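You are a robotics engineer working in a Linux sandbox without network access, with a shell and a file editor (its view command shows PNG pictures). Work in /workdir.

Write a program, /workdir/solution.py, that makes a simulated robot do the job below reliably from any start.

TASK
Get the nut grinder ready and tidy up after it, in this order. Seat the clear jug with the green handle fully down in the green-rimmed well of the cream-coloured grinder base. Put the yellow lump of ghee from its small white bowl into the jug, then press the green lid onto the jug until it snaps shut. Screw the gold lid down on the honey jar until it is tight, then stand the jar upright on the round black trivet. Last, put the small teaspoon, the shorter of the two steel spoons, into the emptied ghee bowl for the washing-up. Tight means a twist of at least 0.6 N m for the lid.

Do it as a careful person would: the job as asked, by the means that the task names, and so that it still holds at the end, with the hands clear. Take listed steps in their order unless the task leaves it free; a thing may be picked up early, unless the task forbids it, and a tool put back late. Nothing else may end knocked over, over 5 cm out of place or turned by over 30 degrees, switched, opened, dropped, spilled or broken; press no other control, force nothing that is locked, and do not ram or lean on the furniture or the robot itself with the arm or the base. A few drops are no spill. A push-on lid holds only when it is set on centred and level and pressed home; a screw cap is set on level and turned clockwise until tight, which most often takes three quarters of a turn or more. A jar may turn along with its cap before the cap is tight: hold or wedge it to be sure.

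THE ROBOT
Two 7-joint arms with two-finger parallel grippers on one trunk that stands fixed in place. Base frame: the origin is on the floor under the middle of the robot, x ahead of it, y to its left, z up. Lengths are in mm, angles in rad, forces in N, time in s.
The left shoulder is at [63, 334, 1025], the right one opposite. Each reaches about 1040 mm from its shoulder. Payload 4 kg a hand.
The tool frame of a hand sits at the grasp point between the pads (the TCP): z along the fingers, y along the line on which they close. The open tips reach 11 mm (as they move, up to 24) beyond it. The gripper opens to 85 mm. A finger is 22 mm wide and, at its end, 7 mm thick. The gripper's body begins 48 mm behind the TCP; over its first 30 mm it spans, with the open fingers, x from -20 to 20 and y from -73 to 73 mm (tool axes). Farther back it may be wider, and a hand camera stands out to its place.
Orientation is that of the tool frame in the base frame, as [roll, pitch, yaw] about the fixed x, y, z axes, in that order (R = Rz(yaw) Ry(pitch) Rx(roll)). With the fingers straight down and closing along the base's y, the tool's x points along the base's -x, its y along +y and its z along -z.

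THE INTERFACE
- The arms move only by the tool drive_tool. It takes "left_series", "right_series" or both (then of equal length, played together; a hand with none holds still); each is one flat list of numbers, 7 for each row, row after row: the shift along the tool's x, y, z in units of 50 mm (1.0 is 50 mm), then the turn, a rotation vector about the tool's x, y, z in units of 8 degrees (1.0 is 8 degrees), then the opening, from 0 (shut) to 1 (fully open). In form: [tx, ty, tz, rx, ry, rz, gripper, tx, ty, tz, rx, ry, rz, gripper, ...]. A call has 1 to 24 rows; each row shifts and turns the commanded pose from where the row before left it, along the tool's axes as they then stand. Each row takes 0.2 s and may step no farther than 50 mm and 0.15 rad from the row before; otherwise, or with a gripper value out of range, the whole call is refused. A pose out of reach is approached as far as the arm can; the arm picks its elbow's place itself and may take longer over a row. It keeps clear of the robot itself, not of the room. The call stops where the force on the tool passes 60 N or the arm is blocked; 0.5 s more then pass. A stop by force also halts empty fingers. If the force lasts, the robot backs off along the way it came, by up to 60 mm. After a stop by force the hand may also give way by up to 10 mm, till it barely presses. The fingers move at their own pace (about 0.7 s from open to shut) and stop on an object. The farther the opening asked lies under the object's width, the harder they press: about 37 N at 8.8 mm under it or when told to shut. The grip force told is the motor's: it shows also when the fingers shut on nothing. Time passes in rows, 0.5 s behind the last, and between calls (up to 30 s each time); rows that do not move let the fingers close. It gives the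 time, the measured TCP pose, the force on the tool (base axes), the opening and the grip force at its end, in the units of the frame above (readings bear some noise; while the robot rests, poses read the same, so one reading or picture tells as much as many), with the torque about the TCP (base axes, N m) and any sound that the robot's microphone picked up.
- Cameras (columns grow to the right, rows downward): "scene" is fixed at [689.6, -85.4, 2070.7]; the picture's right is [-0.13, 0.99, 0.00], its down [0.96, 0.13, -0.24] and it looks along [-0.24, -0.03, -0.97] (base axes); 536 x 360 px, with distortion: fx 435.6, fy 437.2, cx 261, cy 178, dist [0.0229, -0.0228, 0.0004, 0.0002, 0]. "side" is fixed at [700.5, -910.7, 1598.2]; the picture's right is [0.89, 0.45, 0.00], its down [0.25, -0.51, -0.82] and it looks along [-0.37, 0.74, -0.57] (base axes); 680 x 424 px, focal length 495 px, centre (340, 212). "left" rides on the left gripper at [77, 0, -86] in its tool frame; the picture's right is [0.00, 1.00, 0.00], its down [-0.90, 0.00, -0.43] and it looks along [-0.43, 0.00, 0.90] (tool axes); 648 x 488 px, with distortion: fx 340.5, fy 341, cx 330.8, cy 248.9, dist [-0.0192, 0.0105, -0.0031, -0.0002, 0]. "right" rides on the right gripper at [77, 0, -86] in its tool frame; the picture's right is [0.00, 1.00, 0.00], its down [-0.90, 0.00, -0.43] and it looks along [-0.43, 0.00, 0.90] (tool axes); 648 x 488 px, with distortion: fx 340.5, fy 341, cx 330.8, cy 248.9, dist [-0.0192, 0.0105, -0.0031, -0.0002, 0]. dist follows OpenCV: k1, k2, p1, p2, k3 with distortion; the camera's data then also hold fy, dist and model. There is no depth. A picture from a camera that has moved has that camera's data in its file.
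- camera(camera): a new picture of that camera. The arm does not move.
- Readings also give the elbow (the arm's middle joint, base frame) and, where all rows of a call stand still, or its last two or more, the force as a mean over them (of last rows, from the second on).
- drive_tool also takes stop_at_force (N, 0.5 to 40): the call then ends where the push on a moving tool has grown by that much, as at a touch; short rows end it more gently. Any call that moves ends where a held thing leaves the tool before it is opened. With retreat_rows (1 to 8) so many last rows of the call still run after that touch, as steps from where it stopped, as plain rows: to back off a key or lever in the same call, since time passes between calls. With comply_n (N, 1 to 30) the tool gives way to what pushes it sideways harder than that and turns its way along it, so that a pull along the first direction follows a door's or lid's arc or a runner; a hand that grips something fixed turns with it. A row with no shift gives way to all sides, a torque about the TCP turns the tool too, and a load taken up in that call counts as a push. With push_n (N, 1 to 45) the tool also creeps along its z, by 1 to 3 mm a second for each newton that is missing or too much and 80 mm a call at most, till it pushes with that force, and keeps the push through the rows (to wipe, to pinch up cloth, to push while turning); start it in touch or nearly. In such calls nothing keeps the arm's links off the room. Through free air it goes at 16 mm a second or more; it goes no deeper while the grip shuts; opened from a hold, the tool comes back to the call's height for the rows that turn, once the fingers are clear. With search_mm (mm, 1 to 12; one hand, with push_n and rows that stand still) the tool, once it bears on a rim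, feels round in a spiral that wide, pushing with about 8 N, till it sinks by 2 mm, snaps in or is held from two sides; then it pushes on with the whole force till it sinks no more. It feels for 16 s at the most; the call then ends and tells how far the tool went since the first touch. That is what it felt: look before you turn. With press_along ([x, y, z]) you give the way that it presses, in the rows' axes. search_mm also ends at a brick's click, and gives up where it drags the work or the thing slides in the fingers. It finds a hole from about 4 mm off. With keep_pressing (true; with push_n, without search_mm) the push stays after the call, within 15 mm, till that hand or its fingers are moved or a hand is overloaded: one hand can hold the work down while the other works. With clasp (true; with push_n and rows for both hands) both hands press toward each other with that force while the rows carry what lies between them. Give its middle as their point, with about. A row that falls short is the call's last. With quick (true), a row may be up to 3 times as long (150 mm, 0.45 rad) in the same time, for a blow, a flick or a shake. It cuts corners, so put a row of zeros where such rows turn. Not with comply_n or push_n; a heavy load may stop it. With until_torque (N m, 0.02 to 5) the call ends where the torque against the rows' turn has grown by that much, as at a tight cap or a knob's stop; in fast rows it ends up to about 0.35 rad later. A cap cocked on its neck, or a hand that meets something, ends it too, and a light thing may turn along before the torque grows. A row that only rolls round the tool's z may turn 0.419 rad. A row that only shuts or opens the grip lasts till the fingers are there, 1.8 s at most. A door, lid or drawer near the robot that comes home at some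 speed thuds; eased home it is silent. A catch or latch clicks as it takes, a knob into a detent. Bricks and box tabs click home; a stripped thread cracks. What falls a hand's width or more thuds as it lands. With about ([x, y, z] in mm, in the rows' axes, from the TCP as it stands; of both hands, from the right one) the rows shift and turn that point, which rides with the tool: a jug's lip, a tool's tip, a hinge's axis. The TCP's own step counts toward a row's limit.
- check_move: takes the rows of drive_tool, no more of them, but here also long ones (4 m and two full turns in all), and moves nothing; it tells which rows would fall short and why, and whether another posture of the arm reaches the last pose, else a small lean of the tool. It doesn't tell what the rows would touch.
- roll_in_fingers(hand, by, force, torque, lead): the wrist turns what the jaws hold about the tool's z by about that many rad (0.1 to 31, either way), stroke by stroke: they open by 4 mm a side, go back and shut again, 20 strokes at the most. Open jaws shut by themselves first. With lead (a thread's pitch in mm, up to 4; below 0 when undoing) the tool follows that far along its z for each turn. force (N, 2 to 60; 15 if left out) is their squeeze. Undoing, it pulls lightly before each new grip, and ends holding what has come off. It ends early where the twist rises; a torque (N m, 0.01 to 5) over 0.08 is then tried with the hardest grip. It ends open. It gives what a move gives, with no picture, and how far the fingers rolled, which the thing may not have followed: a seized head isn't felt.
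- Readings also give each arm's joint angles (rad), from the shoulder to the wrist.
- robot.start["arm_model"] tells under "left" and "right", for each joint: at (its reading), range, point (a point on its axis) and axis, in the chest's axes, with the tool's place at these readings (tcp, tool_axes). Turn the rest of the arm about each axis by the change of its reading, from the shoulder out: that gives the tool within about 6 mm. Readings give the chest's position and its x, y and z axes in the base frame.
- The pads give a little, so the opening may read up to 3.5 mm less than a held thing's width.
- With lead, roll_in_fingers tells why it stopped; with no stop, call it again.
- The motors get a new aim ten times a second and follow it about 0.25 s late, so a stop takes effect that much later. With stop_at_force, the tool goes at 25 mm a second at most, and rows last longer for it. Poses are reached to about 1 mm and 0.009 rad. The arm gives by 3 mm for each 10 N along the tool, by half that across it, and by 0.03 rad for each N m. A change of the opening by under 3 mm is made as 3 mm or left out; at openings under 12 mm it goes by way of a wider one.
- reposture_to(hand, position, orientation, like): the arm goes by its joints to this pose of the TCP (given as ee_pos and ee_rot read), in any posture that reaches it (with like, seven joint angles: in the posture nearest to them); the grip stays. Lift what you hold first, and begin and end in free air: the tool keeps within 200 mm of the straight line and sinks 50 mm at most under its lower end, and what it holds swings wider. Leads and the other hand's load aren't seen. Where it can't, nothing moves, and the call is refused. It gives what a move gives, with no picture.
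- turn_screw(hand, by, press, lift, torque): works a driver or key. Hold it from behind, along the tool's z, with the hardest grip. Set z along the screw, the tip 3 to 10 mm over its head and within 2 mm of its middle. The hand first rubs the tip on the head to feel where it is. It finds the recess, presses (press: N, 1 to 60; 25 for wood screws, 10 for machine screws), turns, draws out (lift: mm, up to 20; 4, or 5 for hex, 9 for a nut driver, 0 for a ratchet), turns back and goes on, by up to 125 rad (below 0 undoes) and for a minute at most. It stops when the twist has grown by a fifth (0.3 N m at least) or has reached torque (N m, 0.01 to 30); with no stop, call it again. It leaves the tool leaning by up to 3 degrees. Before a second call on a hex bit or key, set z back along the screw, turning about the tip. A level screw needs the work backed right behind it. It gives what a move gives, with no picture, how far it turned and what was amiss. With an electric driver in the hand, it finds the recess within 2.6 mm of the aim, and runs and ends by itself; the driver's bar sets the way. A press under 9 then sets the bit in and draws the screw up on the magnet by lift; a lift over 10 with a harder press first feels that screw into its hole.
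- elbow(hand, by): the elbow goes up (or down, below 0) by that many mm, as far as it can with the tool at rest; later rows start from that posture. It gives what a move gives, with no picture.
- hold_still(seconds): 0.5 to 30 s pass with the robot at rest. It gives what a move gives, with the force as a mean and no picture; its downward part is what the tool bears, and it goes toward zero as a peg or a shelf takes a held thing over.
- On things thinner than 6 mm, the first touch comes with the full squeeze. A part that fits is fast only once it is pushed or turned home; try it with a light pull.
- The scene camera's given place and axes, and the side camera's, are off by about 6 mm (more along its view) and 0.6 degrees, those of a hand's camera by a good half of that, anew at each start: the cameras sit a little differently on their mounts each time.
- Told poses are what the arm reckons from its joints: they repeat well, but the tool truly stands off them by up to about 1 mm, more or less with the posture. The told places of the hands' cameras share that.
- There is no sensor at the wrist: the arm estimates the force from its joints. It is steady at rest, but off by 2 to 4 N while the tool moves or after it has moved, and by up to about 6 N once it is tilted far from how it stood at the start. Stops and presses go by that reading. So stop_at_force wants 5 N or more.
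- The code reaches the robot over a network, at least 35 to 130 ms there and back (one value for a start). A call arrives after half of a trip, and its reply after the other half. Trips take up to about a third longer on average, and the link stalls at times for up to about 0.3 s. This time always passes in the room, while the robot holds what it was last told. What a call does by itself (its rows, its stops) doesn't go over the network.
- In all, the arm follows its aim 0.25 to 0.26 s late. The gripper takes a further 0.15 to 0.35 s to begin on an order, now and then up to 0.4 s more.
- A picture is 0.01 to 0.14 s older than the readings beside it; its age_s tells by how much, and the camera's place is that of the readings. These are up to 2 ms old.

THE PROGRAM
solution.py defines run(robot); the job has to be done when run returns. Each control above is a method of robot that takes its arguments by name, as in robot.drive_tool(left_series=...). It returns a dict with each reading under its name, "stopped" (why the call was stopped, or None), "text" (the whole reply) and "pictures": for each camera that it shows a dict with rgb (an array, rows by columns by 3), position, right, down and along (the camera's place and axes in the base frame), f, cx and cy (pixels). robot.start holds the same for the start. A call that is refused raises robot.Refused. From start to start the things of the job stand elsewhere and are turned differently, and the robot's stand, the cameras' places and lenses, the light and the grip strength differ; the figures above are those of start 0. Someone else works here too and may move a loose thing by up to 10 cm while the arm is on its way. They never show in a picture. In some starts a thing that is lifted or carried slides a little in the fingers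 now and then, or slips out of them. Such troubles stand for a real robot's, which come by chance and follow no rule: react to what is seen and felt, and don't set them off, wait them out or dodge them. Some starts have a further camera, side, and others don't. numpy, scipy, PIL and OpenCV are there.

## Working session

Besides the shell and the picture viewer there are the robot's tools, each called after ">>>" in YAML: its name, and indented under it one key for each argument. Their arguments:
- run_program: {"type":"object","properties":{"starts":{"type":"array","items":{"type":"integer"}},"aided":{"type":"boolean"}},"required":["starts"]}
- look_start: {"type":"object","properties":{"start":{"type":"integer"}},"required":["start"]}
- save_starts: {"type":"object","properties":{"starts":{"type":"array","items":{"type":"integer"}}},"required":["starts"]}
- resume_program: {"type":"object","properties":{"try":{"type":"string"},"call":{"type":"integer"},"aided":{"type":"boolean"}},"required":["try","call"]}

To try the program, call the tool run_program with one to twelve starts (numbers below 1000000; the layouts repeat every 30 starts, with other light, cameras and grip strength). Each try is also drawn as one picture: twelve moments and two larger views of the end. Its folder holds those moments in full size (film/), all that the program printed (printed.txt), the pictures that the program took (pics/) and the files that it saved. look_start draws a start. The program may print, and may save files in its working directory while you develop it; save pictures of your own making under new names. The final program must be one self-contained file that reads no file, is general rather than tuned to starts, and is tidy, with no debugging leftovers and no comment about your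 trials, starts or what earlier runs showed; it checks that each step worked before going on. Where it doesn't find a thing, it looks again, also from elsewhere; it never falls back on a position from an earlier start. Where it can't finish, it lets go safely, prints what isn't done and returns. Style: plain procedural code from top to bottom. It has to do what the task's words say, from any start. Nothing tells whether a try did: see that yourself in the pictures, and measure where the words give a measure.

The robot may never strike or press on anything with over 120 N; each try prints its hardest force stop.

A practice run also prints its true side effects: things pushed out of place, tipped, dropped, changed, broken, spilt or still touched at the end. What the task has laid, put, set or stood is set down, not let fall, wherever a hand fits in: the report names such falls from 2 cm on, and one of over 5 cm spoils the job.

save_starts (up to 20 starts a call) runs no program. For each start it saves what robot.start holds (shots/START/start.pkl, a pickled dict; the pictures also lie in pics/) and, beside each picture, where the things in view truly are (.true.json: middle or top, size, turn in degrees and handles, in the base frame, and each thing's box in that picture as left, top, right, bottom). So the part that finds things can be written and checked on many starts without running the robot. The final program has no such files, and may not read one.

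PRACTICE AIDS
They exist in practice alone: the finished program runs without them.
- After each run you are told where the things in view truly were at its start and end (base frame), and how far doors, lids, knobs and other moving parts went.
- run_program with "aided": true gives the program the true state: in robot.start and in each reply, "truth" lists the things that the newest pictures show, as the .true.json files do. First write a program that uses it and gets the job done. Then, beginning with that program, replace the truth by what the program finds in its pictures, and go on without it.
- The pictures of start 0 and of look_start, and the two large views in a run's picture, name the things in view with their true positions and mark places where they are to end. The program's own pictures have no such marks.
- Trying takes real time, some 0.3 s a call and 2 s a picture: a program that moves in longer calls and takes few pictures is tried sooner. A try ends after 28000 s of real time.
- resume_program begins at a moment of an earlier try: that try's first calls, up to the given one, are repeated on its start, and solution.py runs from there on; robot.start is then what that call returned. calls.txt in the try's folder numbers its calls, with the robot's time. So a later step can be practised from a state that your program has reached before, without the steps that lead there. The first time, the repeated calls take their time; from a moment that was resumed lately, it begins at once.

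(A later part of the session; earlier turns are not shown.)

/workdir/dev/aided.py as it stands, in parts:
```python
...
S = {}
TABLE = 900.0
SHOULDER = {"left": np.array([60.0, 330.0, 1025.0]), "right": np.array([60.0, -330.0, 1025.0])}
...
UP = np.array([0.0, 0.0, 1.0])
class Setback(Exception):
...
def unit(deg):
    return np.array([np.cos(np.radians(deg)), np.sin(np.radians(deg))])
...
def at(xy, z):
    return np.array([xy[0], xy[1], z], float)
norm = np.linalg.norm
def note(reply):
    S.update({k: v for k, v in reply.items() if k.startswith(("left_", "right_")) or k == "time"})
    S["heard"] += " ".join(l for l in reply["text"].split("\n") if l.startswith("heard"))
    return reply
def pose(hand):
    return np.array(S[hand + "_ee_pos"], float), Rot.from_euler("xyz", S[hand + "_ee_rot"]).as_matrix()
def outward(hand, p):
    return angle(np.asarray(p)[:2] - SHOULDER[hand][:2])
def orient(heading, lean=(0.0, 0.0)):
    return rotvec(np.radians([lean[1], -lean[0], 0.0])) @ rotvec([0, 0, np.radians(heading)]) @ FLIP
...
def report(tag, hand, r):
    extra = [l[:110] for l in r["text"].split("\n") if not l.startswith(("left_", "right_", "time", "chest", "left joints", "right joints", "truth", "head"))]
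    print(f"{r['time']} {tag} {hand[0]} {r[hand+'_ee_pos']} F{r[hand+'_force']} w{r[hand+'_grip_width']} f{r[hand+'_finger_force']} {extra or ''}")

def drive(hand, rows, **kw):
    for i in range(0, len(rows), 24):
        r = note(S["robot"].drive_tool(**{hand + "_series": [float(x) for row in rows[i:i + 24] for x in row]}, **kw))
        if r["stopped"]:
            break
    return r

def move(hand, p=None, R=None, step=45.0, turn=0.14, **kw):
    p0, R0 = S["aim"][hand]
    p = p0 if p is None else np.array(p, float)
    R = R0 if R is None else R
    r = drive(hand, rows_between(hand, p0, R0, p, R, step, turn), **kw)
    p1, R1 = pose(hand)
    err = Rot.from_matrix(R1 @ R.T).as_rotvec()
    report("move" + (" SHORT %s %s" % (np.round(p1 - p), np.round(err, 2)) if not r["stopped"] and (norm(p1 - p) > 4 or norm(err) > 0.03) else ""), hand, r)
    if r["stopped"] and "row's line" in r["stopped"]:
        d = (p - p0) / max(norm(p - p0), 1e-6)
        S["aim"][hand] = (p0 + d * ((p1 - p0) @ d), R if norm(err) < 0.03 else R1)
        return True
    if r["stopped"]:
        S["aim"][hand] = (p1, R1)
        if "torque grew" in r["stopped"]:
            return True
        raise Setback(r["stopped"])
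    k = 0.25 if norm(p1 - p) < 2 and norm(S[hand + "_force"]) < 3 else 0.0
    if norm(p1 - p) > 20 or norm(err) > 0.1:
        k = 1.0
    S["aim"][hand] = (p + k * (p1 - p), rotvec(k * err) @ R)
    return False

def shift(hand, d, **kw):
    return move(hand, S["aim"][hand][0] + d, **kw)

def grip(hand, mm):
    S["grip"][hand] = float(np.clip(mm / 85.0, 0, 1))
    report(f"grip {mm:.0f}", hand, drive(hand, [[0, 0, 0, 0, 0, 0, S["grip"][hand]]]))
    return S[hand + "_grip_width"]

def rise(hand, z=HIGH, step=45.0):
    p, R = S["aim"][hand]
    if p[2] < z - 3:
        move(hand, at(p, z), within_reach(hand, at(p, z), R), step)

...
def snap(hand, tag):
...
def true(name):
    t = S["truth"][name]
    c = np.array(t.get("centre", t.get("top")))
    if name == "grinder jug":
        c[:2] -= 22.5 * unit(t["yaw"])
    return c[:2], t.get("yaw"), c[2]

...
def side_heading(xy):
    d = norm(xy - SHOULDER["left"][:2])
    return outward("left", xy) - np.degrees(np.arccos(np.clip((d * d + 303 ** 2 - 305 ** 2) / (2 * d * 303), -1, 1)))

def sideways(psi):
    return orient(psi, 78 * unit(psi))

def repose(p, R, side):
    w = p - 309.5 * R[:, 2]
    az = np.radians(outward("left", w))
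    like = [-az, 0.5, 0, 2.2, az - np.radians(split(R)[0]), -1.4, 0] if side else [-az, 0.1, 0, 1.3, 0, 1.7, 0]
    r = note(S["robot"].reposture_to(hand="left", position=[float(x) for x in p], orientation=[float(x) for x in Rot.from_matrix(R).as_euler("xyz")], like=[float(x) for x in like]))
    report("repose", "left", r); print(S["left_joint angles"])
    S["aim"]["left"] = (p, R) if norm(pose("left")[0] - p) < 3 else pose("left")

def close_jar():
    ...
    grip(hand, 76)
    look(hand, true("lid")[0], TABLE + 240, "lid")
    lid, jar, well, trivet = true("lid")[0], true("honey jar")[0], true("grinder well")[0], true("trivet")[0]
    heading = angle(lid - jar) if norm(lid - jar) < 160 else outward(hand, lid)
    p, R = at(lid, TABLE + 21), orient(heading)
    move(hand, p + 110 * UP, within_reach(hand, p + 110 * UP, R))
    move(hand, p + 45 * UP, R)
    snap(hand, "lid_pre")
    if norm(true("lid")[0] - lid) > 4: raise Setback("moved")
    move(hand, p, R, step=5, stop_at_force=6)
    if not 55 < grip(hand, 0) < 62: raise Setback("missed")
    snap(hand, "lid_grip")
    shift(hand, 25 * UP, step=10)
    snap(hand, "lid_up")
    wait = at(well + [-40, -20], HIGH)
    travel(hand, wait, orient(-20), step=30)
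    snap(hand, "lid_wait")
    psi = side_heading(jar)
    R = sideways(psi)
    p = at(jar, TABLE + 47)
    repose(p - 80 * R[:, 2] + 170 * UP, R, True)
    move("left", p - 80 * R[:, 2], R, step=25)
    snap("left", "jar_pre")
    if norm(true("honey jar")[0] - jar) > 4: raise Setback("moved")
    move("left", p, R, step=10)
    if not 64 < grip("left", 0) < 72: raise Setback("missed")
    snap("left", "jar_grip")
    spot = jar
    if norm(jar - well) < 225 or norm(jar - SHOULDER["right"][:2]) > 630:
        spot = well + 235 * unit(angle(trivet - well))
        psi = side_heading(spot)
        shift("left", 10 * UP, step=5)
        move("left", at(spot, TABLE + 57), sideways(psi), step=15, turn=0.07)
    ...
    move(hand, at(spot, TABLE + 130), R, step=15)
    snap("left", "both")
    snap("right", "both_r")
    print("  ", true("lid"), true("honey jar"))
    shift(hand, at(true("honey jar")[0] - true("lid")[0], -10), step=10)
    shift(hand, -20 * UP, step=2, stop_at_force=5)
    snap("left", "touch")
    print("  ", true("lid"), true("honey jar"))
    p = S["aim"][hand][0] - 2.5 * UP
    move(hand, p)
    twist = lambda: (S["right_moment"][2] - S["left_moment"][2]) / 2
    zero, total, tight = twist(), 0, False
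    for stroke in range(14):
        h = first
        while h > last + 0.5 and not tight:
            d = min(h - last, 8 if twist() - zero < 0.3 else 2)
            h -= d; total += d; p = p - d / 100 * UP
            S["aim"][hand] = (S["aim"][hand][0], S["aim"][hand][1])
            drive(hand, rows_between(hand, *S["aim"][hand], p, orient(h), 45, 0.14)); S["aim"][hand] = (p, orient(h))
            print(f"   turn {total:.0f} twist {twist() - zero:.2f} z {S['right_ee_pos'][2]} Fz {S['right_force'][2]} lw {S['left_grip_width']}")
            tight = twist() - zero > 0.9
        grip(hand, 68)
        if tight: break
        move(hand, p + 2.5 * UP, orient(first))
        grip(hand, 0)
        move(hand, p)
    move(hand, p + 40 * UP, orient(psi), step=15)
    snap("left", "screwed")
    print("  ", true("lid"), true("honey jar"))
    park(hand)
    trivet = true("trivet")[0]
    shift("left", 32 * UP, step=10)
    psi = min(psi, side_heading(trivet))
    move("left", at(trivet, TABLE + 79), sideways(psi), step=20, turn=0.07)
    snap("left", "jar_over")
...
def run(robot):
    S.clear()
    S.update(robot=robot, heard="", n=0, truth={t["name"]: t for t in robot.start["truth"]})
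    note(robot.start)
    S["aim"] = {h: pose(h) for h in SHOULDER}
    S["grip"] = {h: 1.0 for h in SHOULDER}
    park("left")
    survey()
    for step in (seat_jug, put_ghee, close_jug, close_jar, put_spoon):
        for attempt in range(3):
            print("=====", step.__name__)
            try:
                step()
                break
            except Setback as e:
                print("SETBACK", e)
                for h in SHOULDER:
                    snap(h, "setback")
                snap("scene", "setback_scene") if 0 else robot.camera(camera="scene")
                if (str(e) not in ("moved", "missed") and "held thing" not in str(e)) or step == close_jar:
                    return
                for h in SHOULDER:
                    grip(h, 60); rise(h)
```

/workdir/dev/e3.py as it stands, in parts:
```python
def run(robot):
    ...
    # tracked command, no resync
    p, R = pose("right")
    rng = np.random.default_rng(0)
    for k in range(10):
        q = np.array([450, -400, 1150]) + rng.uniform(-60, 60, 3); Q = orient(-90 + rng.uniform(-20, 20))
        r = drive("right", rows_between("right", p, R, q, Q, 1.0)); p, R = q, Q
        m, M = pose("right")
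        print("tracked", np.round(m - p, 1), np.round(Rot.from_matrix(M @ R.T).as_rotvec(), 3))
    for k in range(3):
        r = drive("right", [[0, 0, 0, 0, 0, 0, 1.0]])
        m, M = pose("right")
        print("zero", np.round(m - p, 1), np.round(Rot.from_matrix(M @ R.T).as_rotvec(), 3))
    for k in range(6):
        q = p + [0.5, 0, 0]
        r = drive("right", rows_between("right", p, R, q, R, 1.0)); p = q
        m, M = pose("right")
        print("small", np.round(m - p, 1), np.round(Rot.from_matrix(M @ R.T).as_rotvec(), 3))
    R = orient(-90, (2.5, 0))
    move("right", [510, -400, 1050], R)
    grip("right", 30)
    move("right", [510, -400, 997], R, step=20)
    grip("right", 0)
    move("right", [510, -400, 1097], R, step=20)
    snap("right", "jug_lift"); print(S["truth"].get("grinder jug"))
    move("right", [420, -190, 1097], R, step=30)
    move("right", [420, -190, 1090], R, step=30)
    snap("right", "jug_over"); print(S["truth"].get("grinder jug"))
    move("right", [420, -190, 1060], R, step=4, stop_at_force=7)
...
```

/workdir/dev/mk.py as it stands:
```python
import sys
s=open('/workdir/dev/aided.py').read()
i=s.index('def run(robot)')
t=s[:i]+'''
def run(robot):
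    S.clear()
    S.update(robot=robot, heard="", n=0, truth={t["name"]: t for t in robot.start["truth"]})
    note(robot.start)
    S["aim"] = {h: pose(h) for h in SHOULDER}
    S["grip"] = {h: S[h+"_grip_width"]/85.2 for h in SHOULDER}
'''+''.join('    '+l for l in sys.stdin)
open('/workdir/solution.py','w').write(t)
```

View /workdir/m0.png

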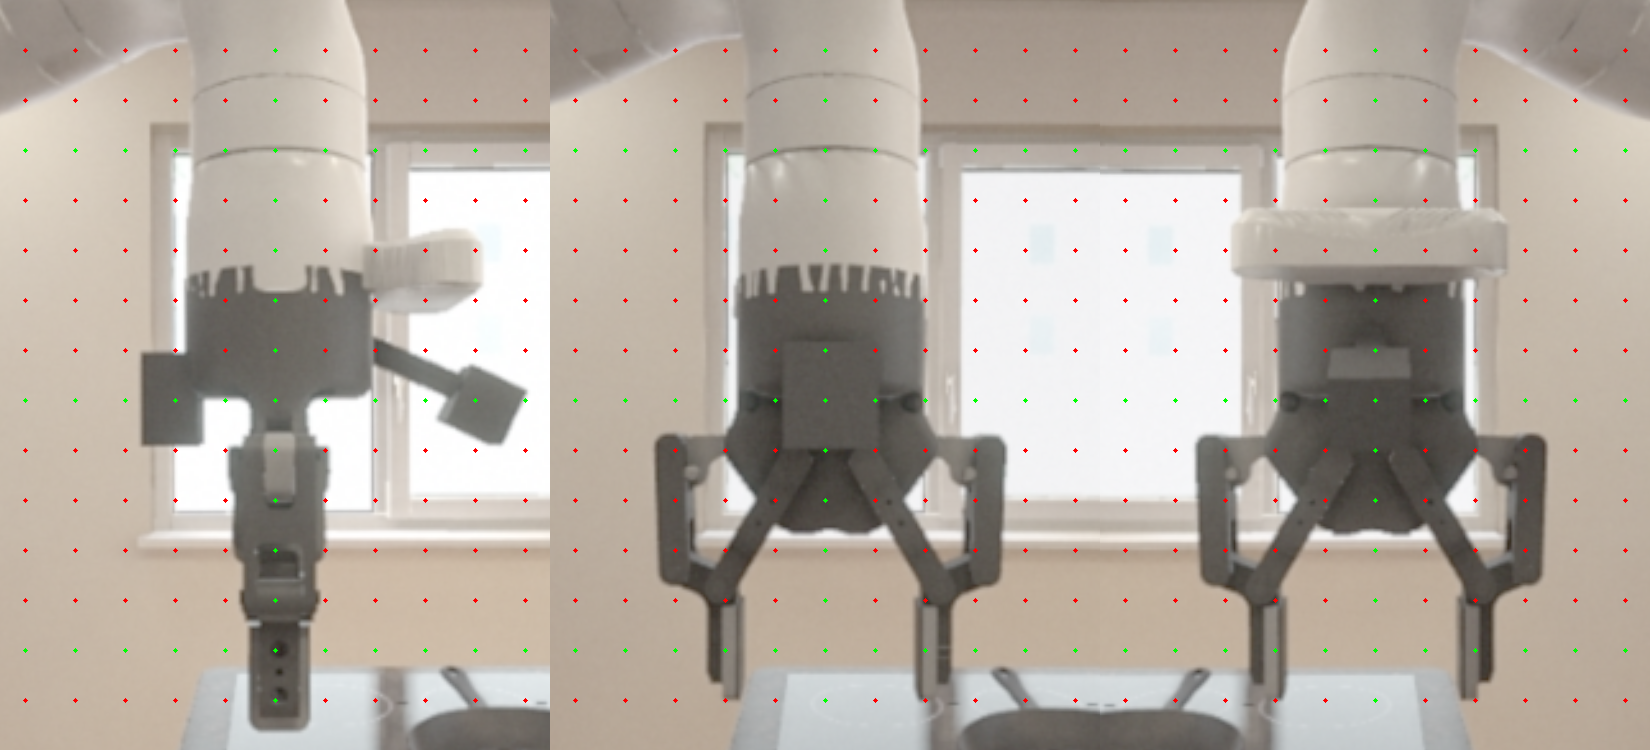

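```bash
cd /workdir; python - <<'E'
s=open('dev/aided.py').read()
s=s.replace("orient(psi, 78 * unit(psi))","orient(psi, 70 * unit(psi))").replace("(d * d + 303 ** 2 - 305 ** 2) / (2 * d * 303)","(d * d + 291 ** 2 - 305 ** 2) / (2 * d * 291)")
s=s.replace('''    if r["stopped"] and "row's line" in r["stopped"]:''','''    if r["stopped"]:
        other = "left" if hand == "right" else "right"
        S["aim"][other] = pose(other)
    if r["stopped"] and "row's line" in r["stopped"]:''')
s=s.replace('''    p = S["aim"][hand][0] - 2.5 * UP
    move(hand, p)
''','''    if S["right_ee_pos"][2] > TABLE + 112.5:
        r = drive(hand, [[0, 0, 0, 0, 0, 0, 0]] * 3, push_n=8, search_mm=4)
        report("search", hand, r); print(r["text"][-400:])
        S["aim"][hand] = pose(hand)
        snap("left", "searched")
        print("  ", true("lid"), true("honey jar"))
    p = S["aim"][hand][0] - 2.5 * UP
    move(hand, p)
''')
s=s.replace('''        move(hand, p + 2.5 * UP, orient(first))
        grip(hand, 0)
        move(hand, p)
''','''        move(hand, at(p, TABLE + 104), orient(first))
        grip(hand, 0)
        p = at(p, TABLE + 102)
        move(hand, p)
        snap("left", "stroke"); print("  ", true("lid"), true("honey jar"))
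''')
s=s.replace('''    if norm(true("lid")[0] - lid) > 4: raise Setback("moved")''','''    if norm(true("lid")[0] - lid) > 4:
        print("MOVED lid"); rise(hand); return close_jar()''')
s=s.replace('''    psi = side_heading(jar)
    R = sideways(psi)
    p = at(jar, TABLE + 47)
    repose(p - 80 * R[:, 2] + 170 * UP, R, True)
    move("left", p - 80 * R[:, 2], R, step=25)
    snap("left", "jar_pre")
    if norm(true("honey jar")[0] - jar) > 4: raise Setback("moved")
''','''    for k in range(3):
        psi = side_heading(jar)
        R = sideways(psi)
        p = at(jar, TABLE + 47)
        if k == 0: repose(p - 80 * R[:, 2] + 170 * UP, R, True)
        move("left", p - 80 * R[:, 2] + 100 * UP, R, step=25)
        move("left", p - 80 * R[:, 2], R, step=25)
        snap("left", "jar_pre")
        if norm(true("honey jar")[0] - jar) < 4: break
        print("MOVED jar"); jar = true("honey jar")[0]
        shift("left", 100 * UP)
''')
s=s.replace('''                if (str(e) not in ("moved", "missed") and "held thing" not in str(e)) or step == close_jar:''','''                if (str(e) not in ("moved", "missed") and "held thing" not in str(e)) or (step == close_jar and S["left_joint angles"][5] < 0):''')
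s=s.replace('''                for h in SHOULDER:
                    grip(h, 60); rise(h)''','''                for h in SHOULDER:
                    grip(h, 60); rise(h); snap(h, "after")
    print("END\\n" * 60)''')
open('dev/aided.py','w').write(s)
open('solution.py','w').write(s)
E
```

```text
(no output)
```

>>> run_program:
  starts: [1,4,10,11]
  aided: true

```text
start 1: the program ran to its end; ended at 424 s after 313 calls; force stops 0; side effects: none; picture: runs/017_start1/film.png
truly, at the start (base frame, mm): grinder jug middle [570.0, -378.0, 955.0], turned 90.0 degrees; grinder well top [480.0, -190.0, 973.0], turned 90.0 degrees; ghee lump middle [584.0, 285.0, 919.0]; honey jar middle [496.0, 27.0, 948.0], turned 170.0 degrees; trivet middle [417.0, 288.0, 909.0], turned -172.0 degrees; teaspoon middle [630.0, -230.0, 907.0], turned 90.0 degrees; ghee bowl middle [585.0, 285.0, 925.0], turned 90.0 degrees; lid middle [460.0, 110.0, 907.0], turned 90.0 degrees; nut grinder plug middle [387.0, -380.0, 978.0], turned 90.0 degrees; side plate middle [480.0, -600.0, 910.0], turned 90.0 degrees; pumpkin seed bowl middle [590.0, 169.0, 925.0], turned 90.0 degrees; nut grinder middle [493.0, -190.0, 944.0], turned 90.0 degrees; cashew bowl middle [646.0, 68.0, 925.0], turned 90.0 degrees; grinder lid middle [620.0, -70.0, 918.0], turned 90.0 degrees; date middle [674.0, 179.0, 947.0], turned 87.0 degrees; date middle [674.0, 157.0, 936.0], turned 113.0 degrees
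truly, at the end (base frame, mm): grinder jug middle [459.0, -184.0, 1029.0], turned 165.0 degrees; grinder well top [480.0, -190.0, 973.0], turned 90.0 degrees; ghee lump middle [472.0, -220.0, 1002.0]; honey jar middle [418.0, 287.0, 966.0], turned 159.0 degrees; trivet middle [417.0, 288.0, 909.0], turned -171.0 degrees; teaspoon middle [617.0, 315.0, 942.0], turned -139.0 degrees; ghee bowl middle [585.0, 289.0, 925.0], turned 81.0 degrees; nut grinder plug middle [387.0, -380.0, 978.0], turned 90.0 degrees; lid middle [418.0, 287.0, 1011.0], turned 38.0 degrees; grinder lid middle [480.0, -189.0, 1093.0], turned 84.0 degrees; nut grinder cord middle [422.0, -328.0, 910.0]; side plate middle [480.0, -600.0, 910.0], turned 90.0 degrees; nut grinder middle [493.0, -190.0, 944.0], turned 90.0 degrees; wooden spatula middle [640.0, 495.0, 906.0], turned 178.0 degrees; pulse key middle [569.0, -190.0, 931.0], slid to -0.0 (shut 0.0, open 2.0)
truly, parts that move: grinder beater turns from 0 (shut) to 360 (open) degrees: 0 at the start, -2.6 to 0 on the way, -2.6 at the end; pulse key slides from 0 (shut) to 2 (open) mm: -0 at the start, -0 to -0 on the way, -0 at the end
r [349.2, -461.4, 1198.6] F[1.3, 0.4, 0.4] w85.1 f0.0 
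378.5 move r [588.1, -236.5, 1164.6] F[-2.8, -1.7, -0.9] w85.1 f0.0 
379.3 move r [587.6, -237.4, 1143.1] F[-2.1, -1.0, 1.1] w85.1 f0.1 
381.1 grip 28 r [587.5, -237.4, 1143.0] F[-1.9, -1.0, 0.7] w28.1 f0.1 
384.7 move r [629.5, -224.8, 1164.6] F[-1.7, 0.9, -1.1] w28.1 f0.1 
386.2 move r [629.1, -225.2, 985.5] F[-0.7, 1.3, 0.4] w28.1 f0.0 
389.6 move r [629.4, -224.9, 925.5] F[0.0, 0.0, 1.3] w28.1 f0.1 
390.8 grip 0 r [630.2, -224.8, 926.1] F[-1.1, -0.3, 0.6] w5.9 f25.7 
392.1 move r [630.3, -224.8, 956.5] F[-0.6, 0.5, -0.9] w5.9 f26.7 
    truth: teaspoon [630.0, -230.0, 907.0] -> [630.0, -230.0, 937.0] 90.0 2
lean 35
394.3 move r [629.7, -225.0, 1165.1] F[1.2, -0.5, -2.1] w5.9 f26.6 
399.3 move r [551.0, 244.6, 1165.4] F[-1.0, -1.5, -1.1] w5.9 f25.7 
401.9 move r [602.7, 306.2, 1025.4] F[-2.0, -3.5, -0.6] w5.9 f26.9 
    truth: teaspoon [630.0, -230.0, 937.0] -> [613.0, 318.0, 1013.0] -130.0 35
403.6 move r [603.3, 306.4, 974.9] F[0.0, -2.1, -0.6] w5.9 f26.3 
406.9 move r [602.8, 305.9, 954.3] F[-2.3, -3.7, 1.4] w5.9 f26.1 ['stopped in row 13 (right hand): the force on the tool changed by as much as was asked; the commanded pose now ']
    truth: teaspoon [613.0, 318.0, 1013.0] -> [613.0, 317.0, 942.0] -130.0 31
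   {'name': 'teaspoon', 'centre': [613.0, 317.0, 942.0], 'size': [140.0, 29.0, 14.0], 'yaw': -130.0, 'tilt': 31, 'foot_top_z': [899.0, 985.0], 'handles': [[624.0, 330.0, 952.0]]}
408.2 grip 25 r [602.5, 305.9, 954.3] F[-2.7, -3.4, 1.4] w24.8 f0.1 
    truth: teaspoon [613.0, 317.0, 942.0] -> [617.0, 315.0, 942.0] -139.0 31
   {'name': 'teaspoon', 'centre': [617.0, 315.0, 942.0], 'size': [140.0, 29.0, 14.0], 'yaw': -139.0, 'tilt': 31, 'foot_top_z': [900.0, 985.0], 'handles': [[629.0, 327.0, 952.0]]}
409.9 move r [573.1, 270.6, 1020.1] F[-1.5, -1.6, -0.7] w24.8 f0.2 
411.3 move r [572.8, 270.7, 1164.9] F[1.6, -1.9, -1.8] w24.8 f0.0 
415.7 move r [351.0, -462.9, 1200.4] F[1.1, 2.4, -1.2] w24.8 f0.0 
418.5 move l [542.4, 289.2, 1164.7] F[-0.8, 0.7, -0.1] w85.1 f0.0 
420.4 move l [542.6, 288.3, 1052.6] F[1.7, 1.4, 0.4] w85.1 f0.1 
421.8 move l [542.4, 288.6, 1165.6] F[1.3, -0.8, 0.5] w85.1 f0.1 
423.8 move l [349.5, 461.6, 1199.7] F[2.1, 0.2, -1.0] w85.1 f0.1 
END
END
END
END
END
END
END
END
END
END
END
END
END
END
END
END
END
END
END
END
END
END
END
END
END
END
END
END
END
END
END
END
END
END
END
END
END
END
END
END
END
END
END
END
END
END
END
END
END
END
END
END
END
END
END
END
END
END
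END
END

start 4: the program ran to its end; ended at 374 s after 265 calls; force stops 0; side effects: none; picture: runs/017_start4/film.png
truly, at the start (base frame, mm): grinder jug middle [620.0, -328.0, 955.0], turned 90.0 degrees; grinder well top [530.0, -140.0, 973.0], turned 90.0 degrees; ghee lump middle [634.0, 335.0, 919.0]; honey jar middle [434.0, 63.0, 948.0], turned 62.0 degrees; trivet middle [465.0, 366.0, 909.0], turned 98.0 degrees; teaspoon middle [680.0, -180.0, 907.0], turned 90.0 degrees; ghee bowl middle [635.0, 335.0, 925.0], turned 90.0 degrees; lid middle [510.0, 160.0, 907.0], turned 90.0 degrees; nut grinder plug middle [437.0, -330.0, 978.0], turned 90.0 degrees; side plate middle [530.0, -550.0, 910.0], turned 90.0 degrees; pumpkin seed bowl middle [640.0, 219.0, 925.0], turned 90.0 degrees; nut grinder middle [543.0, -140.0, 944.0], turned 90.0 degrees; cashew bowl middle [696.0, 118.0, 925.0], turned 90.0 degrees
truly, at the end (base frame, mm): grinder jug middle [510.0, -133.0, 1029.0], turned 165.0 degrees; grinder well top [530.0, -140.0, 973.0], turned 90.0 degrees; ghee lump middle [554.0, -111.0, 1003.0]; honey jar middle [465.0, 365.0, 966.0], turned 73.0 degrees; trivet middle [465.0, 366.0, 909.0], turned 98.0 degrees; teaspoon middle [658.0, 363.0, 941.0], turned -132.0 degrees; ghee bowl middle [635.0, 335.0, 925.0], turned 90.0 degrees; lid middle [465.0, 365.0, 1011.0], turned 106.0 degrees; nut grinder plug middle [437.0, -330.0, 978.0], turned 90.0 degrees; side plate middle [530.0, -550.0, 910.0], turned 90.0 degrees; nut grinder cord middle [472.0, -278.0, 910.0]; grinder lid middle [530.0, -139.0, 1093.0], turned 85.0 degrees; grinder beater middle [529.0, -138.0, 990.0], turned to 1.5 degrees (shut 0.0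, open 360.0)
truly, parts that move: grinder beater turns from 0 (shut) to 360 (open) degrees: 0 at the start, 0 to 1.5 on the way, 1.5 at the end; pulse key slides from 0 (shut) to 2 (open) mm: -0 at the start, -0 to -0 on the way, -0 at the end; kitchen scale tare button slides from 0 (shut) to 2 (open) mm: -0 at the start, -0 to -0 on the way, -0 at the end
.2 f0.0 
320.4 move l [351.0, 461.7, 1199.6] F[-0.2, -1.2, 0.0] w85.2 f0.0 
322.3 grip 85 r [349.5, -462.3, 1199.8] F[-0.4, 1.5, 0.6] w85.2 f0.1 
325.5 move r [637.1, -191.9, 1166.3] F[0.1, 1.1, -0.4] w85.2 f0.0 
327.0 move r [637.6, -190.5, 1143.3] F[-1.1, 0.4, 0.3] w85.2 f0.1 
328.8 grip 28 r [637.6, -190.5, 1143.3] F[-1.1, 0.5, 0.3] w28.3 f0.1 
332.2 move r [679.4, -175.7, 1165.7] F[0.3, 0.7, 0.2] w28.3 f0.1 
334.3 move r [679.7, -175.6, 987.1] F[0.3, 0.5, -0.5] w28.3 f0.0 
337.7 move r [679.3, -175.7, 926.3] F[0.4, -0.1, 2.7] w28.3 f0.1 
339.8 grip 0 r [679.3, -175.8, 926.6] F[0.1, -0.2, 4.4] w6.4 f36.1 
341.1 move r [678.9, -175.7, 954.9] F[-0.6, 0.4, -0.5] w6.4 f36.2 
    truth: teaspoon [679.0, -180.0, 907.0] -> [679.0, -180.0, 936.0] 89.0 1
lean 42
343.4 move r [678.6, -175.8, 1165.3] F[-0.4, 0.1, 0.0] w6.4 f36.1 
348.6 move r [596.0, 291.0, 1165.5] F[1.5, -0.4, 1.6] w6.4 f36.5 
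350.8 move r [648.8, 352.1, 1030.9] F[0.2, 0.3, -0.5] w6.4 f36.2 
    truth: teaspoon [679.0, -180.0, 936.0] -> [659.0, 364.0, 1020.0] -132.0 46
352.5 move r [648.6, 351.7, 978.7] F[1.2, -0.4, 0.7] w6.4 f36.3 
356.6 move r [648.3, 351.5, 951.4] F[1.0, 1.7, 3.5] w6.4 f35.9 ['stopped in row 17 (right hand): the force on the tool changed by as much as was asked; the commanded pose now ']
    truth: teaspoon [659.0, 364.0, 1020.0] -> [658.0, 363.0, 941.0] -132.0 30
   {'name': 'teaspoon', 'centre': [658.0, 363.0, 941.0], 'size': [140.0, 29.0, 14.0], 'yaw': -132.0, 'tilt': 30, 'foot_top_z': [900.0, 982.0], 'handles': [[669.0, 376.0, 950.0]]}
357.9 grip 25 r [648.3, 351.5, 951.1] F[0.6, 0.1, 0.8] w24.8 f0.1 
   {'name': 'teaspoon', 'centre': [658.0, 363.0, 941.0], 'size': [140.0, 29.0, 14.0], 'yaw': -132.0, 'tilt': 30, 'foot_top_z': [899.0, 982.0], 'handles': [[669.0, 375.0, 950.0]]}
359.6 move r [613.4, 309.9, 1011.4] F[-0.5, 1.2, -0.9] w24.8 f0.0 
361.0 move r [613.1, 310.3, 1165.0] F[1.2, 0.6, -1.8] w24.8 f0.0 
366.2 move r [351.2, -461.8, 1201.9] F[0.9, -0.2, 0.3] w24.8 f0.1 
369.1 move l [591.1, 336.1, 1165.5] F[-1.1, -0.5, -1.2] w85.2 f0.1 
371.0 move l [591.2, 334.5, 1052.6] F[-1.1, -0.1, 0.9] w85.2 f0.0 
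372.4 move l [591.6, 335.2, 1165.2] F[-0.5, 0.1, -0.3] w85.2 f0.1 
374.4 move l [349.1, 462.2, 1200.3] F[1.0, -0.2, 0.7] w85.2 f0.1 
END
END
END
END
END
END
END
END
END
END
END
END
END
END
END
END
END
END
END
END
END
END
END
END
END
END
END
END
END
END
END
END
END
END
END
END
END
END
END
END
END
END
END
END
END
END
END
END
END
END
END
END
END
END
END
END
END
END
END
END

start 10: the program ran to its end; ended at 434 s after 313 calls; force stops 0; side effects: none; picture: runs/017_start10/film.png
truly, at the start (base frame, mm): grinder jug middle [520.0, -328.0, 955.0], turned 90.0 degrees; grinder well top [430.0, -140.0, 973.0], turned 90.0 degrees; ghee lump middle [534.0, 335.0, 919.0]; honey jar middle [291.0, 32.0, 948.0], turned -75.0 degrees; trivet middle [328.0, 361.0, 909.0], turned -84.0 degrees; teaspoon middle [424.0, -307.0, 907.0], turned 93.0 degrees; ghee bowl middle [535.0, 335.0, 925.0], turned 90.0 degrees; nut grinder plug middle [337.0, -330.0, 978.0], turned 90.0 degrees; nut grinder middle [443.0, -140.0, 944.0], turned 90.0 degrees; nut grinder cord middle [372.0, -278.0, 910.0]; lid middle [410.0, 160.0, 907.0], turned 90.0 degrees; pulse key middle [519.0, -140.0, 931.0], slid to -0.0 (shut 0.0, open 2.0); pumpkin seed bowl middle [540.0, 219.0, 925.0], turned 90.0 degrees; cashew bowl middle [596.0, 118.0, 925.0], turned 90.0 degrees; grinder beater middle [520.0, -348.0, 916.0], turned to 0.0 degrees (shut 0.0, open 360.0); grinder lid middle [570.0, -20.0, 918.0], turned 90.0 degrees
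truly, at the end (base frame, mm): grinder jug middle [409.0, -135.0, 1029.0], turned 165.0 degrees; grinder well top [430.0, -140.0, 973.0], turned 90.0 degrees; ghee lump middle [531.0, 334.0, 920.0]; honey jar middle [328.0, 361.0, 966.0], turned -56.0 degrees; trivet middle [328.0, 361.0, 909.0], turned -84.0 degrees; teaspoon middle [557.0, 377.0, 948.0], turned -117.0 degrees; ghee bowl middle [535.0, 340.0, 925.0], turned 95.0 degrees; lid middle [328.0, 361.0, 1011.0], turned 84.0 degrees; nut grinder plug middle [337.0, -330.0, 978.0], turned 90.0 degrees; side plate middle [430.0, -550.0, 910.0], turned 90.0 degrees; nut grinder cord middle [372.0, -278.0, 910.0]; grinder lid middle [430.0, -141.0, 1093.0], turned 86.0 degrees; wooden spatula middle [590.0, 545.0, 906.0], turned 178.0 degrees; cardamom bowl middle [636.0, 392.0, 925.0], turned 89.0 degrees; pumpkin seed bowl middle [540.0, 219.0, 925.0], turned 90.0 degrees; date middle [607.0, 263.0, 941.0], turned 90.0 degrees
truly, parts that move: pulse key slides from 0 (shut) to 2 (open) mm: -0 at the start, -0 to -0 on the way, -0 at the end; grinder beater turns from 0 (shut) to 360 (open) degrees: 0 at the start, 0 to 0 on the way, -0 at the end
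 move r [377.4, -309.8, 1165.2] F[1.7, 0.1, -0.2] w85.0 f0.0 
389.8 move r [377.6, -310.4, 1144.7] F[0.3, 2.2, 1.3] w85.0 f0.1 
391.7 grip 28 r [376.9, -310.1, 1144.4] F[0.5, 0.7, -0.2] w28.3 f0.1 
395.2 move r [424.1, -301.9, 1165.2] F[0.6, 1.6, -1.4] w28.3 f0.1 
396.8 move r [422.8, -302.3, 985.3] F[0.7, 0.0, 1.1] w28.3 f0.1 
400.1 move r [423.6, -301.7, 925.2] F[1.0, 1.2, 0.1] w28.3 f0.1 
401.5 grip 0 r [423.6, -301.6, 925.3] F[0.7, 1.2, 0.2] w5.9 f33.7 
402.9 move r [423.6, -301.6, 955.5] F[0.8, 1.4, -1.7] w5.9 f33.6 
    truth: teaspoon [424.0, -307.0, 907.0] -> [424.0, -307.0, 937.0] 92.0 1
lean 35
405.3 move r [423.2, -302.0, 1164.9] F[1.4, 0.5, -0.5] w5.9 f34.3 
410.8 move r [501.8, 296.4, 1163.7] F[0.6, 1.4, -2.9] w5.9 f34.1 
413.2 move r [547.6, 361.5, 1025.0] F[-0.6, 1.3, -0.7] w5.9 f34.0 
    truth: teaspoon [424.0, -307.0, 937.0] -> [557.0, 373.0, 1014.0] -126.0 36
415.1 move r [548.8, 361.5, 976.2] F[-0.1, 2.0, 0.7] w5.9 f33.7 
418.4 move r [548.2, 362.1, 957.4] F[-0.4, 0.1, 0.5] w5.9 f33.4 ['stopped in row 14 (right hand): the force on the tool changed by as much as was asked; the commanded pose now ']
    truth: ghee lump [534.0, 340.0, 920.0] -> [528.0, 333.0, 920.0] None None
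    truth: teaspoon [557.0, 373.0, 1014.0] -> [556.0, 372.0, 948.0] -125.0 11
   {'name': 'teaspoon', 'centre': [556.0, 372.0, 948.0], 'size': [140.0, 29.0, 14.0], 'yaw': -125.0, 'tilt': 11, 'foot_top_z': [927.0, 968.0], 'handles': [[567.0, 388.0, 951.0]]}
419.9 grip 25 r [547.9, 361.4, 956.7] F[-0.6, -0.3, -1.6] w24.8 f0.0 
    truth: teaspoon [556.0, 372.0, 948.0] -> [557.0, 377.0, 948.0] -117.0 11
   {'name': 'teaspoon', 'centre': [557.0, 377.0, 948.0], 'size': [140.0, 29.0, 14.0], 'yaw': -117.0, 'tilt': 11, 'foot_top_z': [927.0, 969.0], 'handles': [[566.0, 394.0, 951.0]]}
421.9 move r [521.7, 323.9, 1021.9] F[-0.1, 1.5, -2.6] w24.8 f0.1 
423.4 move r [521.5, 324.2, 1164.5] F[-1.8, 1.2, -1.2] w24.8 f0.0 
427.9 move r [350.1, -462.4, 1198.5] F[0.3, 1.2, -0.3] w24.8 f0.0 
429.8 move l [490.7, 337.6, 1164.9] F[-0.1, 2.1, 0.5] w84.7 f0.0 
431.0 move l [490.9, 338.6, 1053.5] F[1.4, 0.3, 0.2] w84.7 f0.1 
432.5 move l [490.4, 337.8, 1164.8] F[0.8, 2.0, -0.1] w84.7 f0.1 
434.3 move l [348.8, 462.0, 1201.1] F[0.1, 3.5, 0.2] w84.7 f0.1 
END
END
END
END
END
END
END
END
END
END
END
END
END
END
END
END
END
END
END
END
END
END
END
END
END
END
END
END
END
END
END
END
END
END
END
END
END
END
END
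END
END
END
END
END
END
END
END
END
END
END
END
END
END
END
END
END
END
END
END
END

start 11: the program ran to its end; ended at 365 s after 257 calls; force stops 0; side effects: none; picture: runs/017_start11/film.png
truly, at the start (base frame, mm): grinder jug middle [570.0, -278.0, 955.0], turned 90.0 degrees; grinder well top [480.0, -90.0, 973.0], turned 90.0 degrees; ghee lump middle [584.0, 385.0, 919.0]; honey jar middle [400.0, 96.0, 948.0], turned 140.0 degrees; trivet middle [402.0, 410.0, 909.0], turned 132.0 degrees; teaspoon middle [630.0, -130.0, 907.0], turned 90.0 degrees; ghee bowl middle [585.0, 385.0, 925.0], turned 90.0 degrees; nut grinder plug middle [387.0, -280.0, 978.0], turned 90.0 degrees; nut grinder middle [493.0, -90.0, 944.0], turned 90.0 degrees; nut grinder cord middle [422.0, -228.0, 910.0]; lid middle [460.0, 210.0, 907.0], turned 90.0 degrees; pulse key middle [569.0, -90.0, 931.0], slid to -0.0 (shut 0.0, open 2.0); pumpkin seed bowl middle [590.0, 269.0, 925.0], turned 90.0 degrees; grinder beater middle [570.0, -298.0, 916.0], turned to 0.0 degrees (shut 0.0, open 360.0); cashew bowl middle [646.0, 168.0, 925.0], turned 90.0 degrees; grinder lid middle [620.0, 30.0, 918.0], turned 90.0 degrees
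truly, at the end (base frame, mm): grinder jug middle [460.0, -84.0, 1029.0], turned 165.0 degrees; grinder well top [480.0, -90.0, 973.0], turned 90.0 degrees; ghee lump middle [481.0, -90.0, 1017.0]; honey jar middle [402.0, 409.0, 966.0], turned 151.0 degrees; trivet middle [402.0, 410.0, 909.0], turned 132.0 degrees; teaspoon middle [609.0, 418.0, 942.0], turned -127.0 degrees; ghee bowl middle [585.0, 385.0, 925.0], turned 90.0 degrees; lid middle [402.0, 409.0, 1011.0], turned 92.0 degrees; nut grinder plug middle [387.0, -280.0, 978.0], turned 90.0 degrees; side plate middle [480.0, -500.0, 910.0], turned 90.0 degrees; nut grinder cord middle [422.0, -228.0, 910.0]; grinder lid middle [480.0, -90.0, 1093.0], turned 87.0 degrees; pumpkin seed bowl middle [590.0, 269.0, 925.0], turned 90.0 degrees; wooden spatula middle [640.0, 595.0, 906.0], turned 178.0 degrees; date middle [657.0, 313.0, 941.0], turned 90.0 degrees; cardamom bowl middle [686.0, 442.0, 925.0], turned 90.0 degrees
truly, parts that move: pulse key slides from 0 (shut) to 2 (open) mm: -0 at the start, -0 to -0 on the way, -0 at the end; grinder beater turns from 0 (shut) to 360 (open) degrees: 0 at the start, -0.2 to 0 on the way, -0.1 at the end; kitchen scale tare button slides from 0 (shut) to 2 (open) mm: -0 at the start, -0 to -0 on the way, -0 at the end
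rip 85 r [350.2, -461.6, 1200.6] F[1.7, -2.2, 0.2] w85.3 f0.2 
318.9 move r [589.5, -145.5, 1165.0] F[1.3, -0.5, -0.8] w85.3 f0.0 
320.4 move r [589.6, -143.9, 1143.1] F[0.5, -2.6, 0.1] w85.3 f0.1 
322.0 grip 28 r [589.7, -144.0, 1143.0] F[0.6, -2.5, 0.1] w27.9 f0.2 
325.7 move r [631.0, -124.9, 1164.3] F[1.2, -2.7, -0.1] w27.9 f0.1 
327.2 move r [629.8, -124.9, 984.7] F[1.2, -1.3, -0.1] w27.9 f0.0 
330.2 move r [629.7, -125.2, 924.8] F[1.4, -1.3, 0.4] w27.9 f0.1 
331.8 grip 0 r [629.8, -125.2, 925.9] F[1.4, -1.3, 0.7] w6.1 f43.2 
333.2 move r [630.5, -125.5, 955.7] F[0.9, -1.4, -2.2] w6.1 f42.7 
    truth: teaspoon [630.0, -130.0, 907.0] -> [631.0, -130.0, 937.0] 90.0 2
lean 44
335.2 move r [630.2, -126.0, 1164.6] F[1.5, -1.6, 0.7] w6.1 f43.5 
340.4 move r [550.2, 336.9, 1166.0] F[0.4, -0.9, 0.7] w6.1 f42.9 
342.7 move r [597.1, 401.9, 1030.4] F[1.5, -1.2, -0.6] w6.1 f43.1 
    truth: teaspoon [631.0, -130.0, 937.0] -> [608.0, 416.0, 1022.0] -127.0 47
344.5 move r [596.8, 401.2, 979.2] F[0.9, 1.5, -0.6] w6.1 f42.6 
348.2 move r [596.9, 401.6, 956.5] F[2.1, 0.5, 0.4] w6.1 f43.2 ['stopped in row 16 (right hand): the force on the tool changed by as much as was asked; the commanded pose now ']
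    truth: teaspoon [608.0, 416.0, 1022.0] -> [607.0, 415.0, 948.0] -127.0 35
   {'name': 'teaspoon', 'centre': [607.0, 415.0, 948.0], 'size': [140.0, 29.0, 14.0], 'yaw': -127.0, 'tilt': 35, 'foot_top_z': [901.0, 994.0], 'handles': [[616.0, 428.0, 959.0]]}
349.5 grip 25 r [596.9, 401.6, 956.9] F[2.2, 0.6, 0.5] w24.8 f0.0 
    truth: teaspoon [607.0, 415.0, 948.0] -> [609.0, 418.0, 942.0] -127.0 31
   {'name': 'teaspoon', 'centre': [609.0, 418.0, 942.0], 'size': [140.0, 29.0, 14.0], 'yaw': -127.0, 'tilt': 31, 'foot_top_z': [899.0, 985.0], 'handles': [[619.0, 431.0, 952.0]]}
351.0 move r [563.9, 356.4, 1014.8] F[-0.6, 0.0, 0.4] w24.8 f0.1 
352.4 move r [564.3, 355.9, 1164.8] F[1.1, 1.6, -1.1] w24.8 f0.1 
357.5 move r [352.5, -461.8, 1200.3] F[-0.1, -1.5, -0.5] w24.8 f0.1 
359.9 move l [541.4, 381.0, 1165.2] F[-0.3, 0.3, -2.5] w85.3 f0.0 
361.1 move l [541.7, 379.9, 1053.8] F[-1.1, 0.2, -1.9] w85.3 f0.0 
363.1 move l [542.9, 380.5, 1165.1] F[-0.3, 0.7, -2.9] w85.3 f0.0 
364.8 move l [349.9, 461.9, 1199.3] F[-1.1, 0.9, -1.0] w85.3 f0.0 
END
END
END
END
END
END
END
END
END
END
END
END
END
END
END
END
END
END
END
END
END
END
END
END
END
END
END
END
END
END
END
END
END
END
END
END
END
END
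END
END
END
END
END
END
END
END
END
END
END
END
END
END
END
END
END
END
END
END
END
END
```

```bash
cd /workdir; for s in 1 4 10 11; do echo "--- $s"; grep -h "SETBACK\|MOVED\|search" runs/017_start$s/printed.txt | cut -c1-160; done; sed -n '/===== put_ghee/,/===== close_jug/p' runs/017_start10/printed.txt | grep -v " r \[" | cut -c1-110 | head -70
```

```text
--- 1
SETBACK stopped in row 4 (left hand): the held thing left the tool; the commanded pose is now the measured one
SETBACK stopped in row 1 (left hand): the held thing left the tool; the commanded pose is now the measured one
--- 4
--- 10
SETBACK stopped in row 1 (left hand): the held thing left the tool; the commanded pose is now the measured one
SETBACK stopped in row 1 (left hand): the held thing left the tool; the commanded pose is now the measured one
SETBACK stopped in row 1 (left hand): the held thing left the tool; the commanded pose is now the measured one
--- 11
===== put_ghee
86.8 move l [404.3, -106.9, 1163.8] F[0.0, 1.0, -2.0] w85.0 f0.1 
90.6 move l [490.7, 333.8, 1164.9] F[0.8, 2.6, -1.2] w85.0 f0.0 
92.8 move l [490.6, 334.7, 1012.7] F[-0.8, 1.5, -1.1] w85.0 f0.0 
94.4 grip 58 l [490.6, 334.6, 1012.8] F[-1.4, 0.9, -1.2] w58.4 f0.0 
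95.7 move l [534.0, 335.4, 985.1] F[0.7, 1.3, -1.8] w58.4 f0.0 
99.5 move l [534.7, 334.8, 936.2] F[1.8, 1.6, 0.2] w58.1 f0.1 ['stopped in row 14 (left hand): the force on th
101.2 grip 54 l [534.0, 334.6, 936.4] F[1.1, 0.6, -0.9] w52.8 f1.8 
102.2 move l [534.3, 334.5, 935.0] F[0.8, 1.0, 0.1] w52.8 f1.8 
104.2 grip 51 l [533.8, 334.5, 934.0] F[0.8, 1.6, -1.8] w48.6 f1.6 
104.7 move l [533.7, 334.5, 933.9] F[0.7, 1.7, -1.4] w50.4 f0.2 ['stopped in row 1 (left hand): the held thing
SETBACK stopped in row 1 (left hand): the held thing left the tool; the commanded pose is now the measured one
106.4 grip 60 l [534.3, 334.5, 934.8] F[1.0, 1.7, 0.4] w59.5 f0.1 
108.2 move l [534.1, 335.0, 1164.5] F[0.8, 1.2, -1.8] w59.5 f0.1 
===== put_ghee
112.9 move l [403.1, -107.3, 1162.8] F[0.2, 1.8, -2.9] w59.5 f0.1 
116.7 move l [491.6, 336.7, 1165.4] F[1.1, 2.0, -2.2] w59.5 f0.0 
118.2 move l [490.5, 336.6, 1013.2] F[1.1, 1.6, -0.8] w59.5 f0.0 
119.2 grip 58 l [490.5, 336.5, 1013.3] F[0.7, 1.5, -0.8] w59.5 f0.0 
120.5 move l [534.0, 337.5, 984.6] F[1.4, 1.8, -2.2] w59.5 f0.0 
124.2 move l [534.6, 336.9, 937.6] F[0.8, 0.3, -0.4] w54.2 f0.1 ['stopped in row 14 (left hand): the force on 
125.6 grip 54 l [533.5, 337.5, 937.5] F[0.2, 0.7, -1.4] w54.2 f0.1 
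127.2 move l [533.7, 337.6, 935.8] F[1.1, 1.0, -0.5] w54.2 f0.0 
128.6 grip 51 l [534.1, 338.7, 935.8] F[-0.3, 2.1, -2.0] w50.4 f0.0 
129.5 move l [534.2, 338.4, 934.4] F[0.7, 2.1, 1.7] w50.4 f0.1 
130.9 grip 47 l [534.2, 338.3, 933.9] F[0.9, 2.0, -0.5] w47.2 f0.0 
131.8 move l [534.2, 338.3, 934.0] F[1.1, 2.2, -0.8] w47.2 f0.0 
133.2 grip 44 l [534.2, 338.2, 934.7] F[0.8, 2.6, 1.5] w37.1 f12.5 
133.9 move l [534.0, 337.9, 933.7] F[1.6, 1.7, -0.4] w45.1 f0.0 ['stopped in row 1 (left hand): the held thing
SETBACK stopped in row 1 (left hand): the held thing left the tool; the commanded pose is now the measured one
135.6 grip 60 l [534.2, 338.2, 934.2] F[-0.4, 1.0, 0.1] w59.8 f0.0 
137.5 move l [533.6, 337.9, 1164.4] F[1.2, 2.0, -1.5] w60.5 f0.1 
===== put_ghee
142.3 move l [404.1, -105.7, 1163.8] F[1.5, 1.1, -0.5] w60.5 f0.0 
146.1 move l [491.5, 337.3, 1164.7] F[0.1, 2.3, -2.2] w60.5 f0.0 
148.3 move l [491.7, 338.3, 1012.9] F[-0.2, 2.1, -1.3] w60.5 f0.0 
149.9 grip 58 l [491.7, 338.2, 1012.8] F[0.0, 2.2, -1.3] w57.0 f0.0 
151.1 move l [533.8, 338.7, 984.9] F[1.3, 0.9, 0.8] w57.0 f0.0 
155.0 move l [534.4, 337.9, 935.4] F[0.0, 1.0, -0.4] w56.7 f0.1 ['stopped in row 14 (left hand): the force on 
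156.8 grip 54 l [534.1, 339.3, 935.6] F[0.9, 0.6, -1.3] w54.9 f0.2 
157.7 move l [534.3, 338.9, 934.5] F[0.2, -0.3, 2.1] w54.9 f0.1 
159.2 grip 51 l [534.1, 339.1, 933.8] F[0.5, 2.6, -0.4] w50.8 f0.0 
160.1 move l [534.2, 339.1, 933.6] F[-0.3, 2.5, 2.6] w51.1 f0.5 
161.8 grip 47 l [534.4, 339.1, 932.4] F[0.0, 1.7, 2.0] w47.2 f0.1 
162.7 move l [534.4, 339.1, 932.4] F[0.2, 1.6, 1.9] w47.2 f0.0 
164.9 grip 44 l [534.2, 339.1, 931.9] F[1.1, 2.4, 2.3] w39.9 f0.7 
166.3 move l [534.2, 339.0, 932.4] F[1.1, 1.7, 0.8] w43.8 f0.2 
168.6 grip 40 l [534.2, 339.1, 931.9] F[0.3, 2.2, -1.3] w39.9 f0.1 ['stopped in row 1 (left hand): the held th
169.2 move l [534.2, 339.0, 931.9] F[0.1, 2.1, -1.7] w39.9 f0.1 ['stopped in row 1 (left hand): the held thing
SETBACK stopped in row 1 (left hand): the held thing left the tool; the commanded pose is now the measured one
171.0 grip 60 l [534.3, 338.8, 933.5] F[-0.1, 1.4, 1.7] w60.5 f0.2 
172.9 move l [534.2, 339.8, 1164.6] F[1.7, 1.0, -2.2] w60.5 f0.2 
===== close_jug
```

```bash
cd /workdir; python - <<'E'
s=open('dev/aided.py').read()
s=s.replace('S = {}\n','''S = {}
_log = open("log.txt", "w")
def print(*a):
    _log.write(" ".join(str(x) for x in a) + "\\n"); _log.flush()
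''',1).replace('''    print("END\\n" * 60)''','')
open('dev/aided.py','w').write(s)
E
grep -n " 9[4-6]\.[0-9] s" runs/017_start10/calls.txt
python dev/mk.py <<'E'
hand="left"
def still(n=3):
    o=[]
    for k in range(n):
        note(robot.hold_still(seconds=0.5)); o.append((S["left_grip_width"],S["left_finger_force"]))
    print("      ",o)
ghee=true("ghee lump")[0]
R = orient(outward(hand, ghee))
S["grip"][hand]=58/85
move(hand, at(ghee, TABLE + 30), R, step=4, stop_at_force=5)
shift(hand,1.0*UP)
still(1)
for w in np.arange(54.5,33,-3.3):
    grip(hand,w); still()
    if w>49:
        try: shift(hand,-2*UP)
        except Setback: pass
        still(1)
snap(hand,"x")
E
```

```text
58:58 94.4 s drive_tool
59:59 95.7 s drive_tool
60:60 95.8 s camera
```

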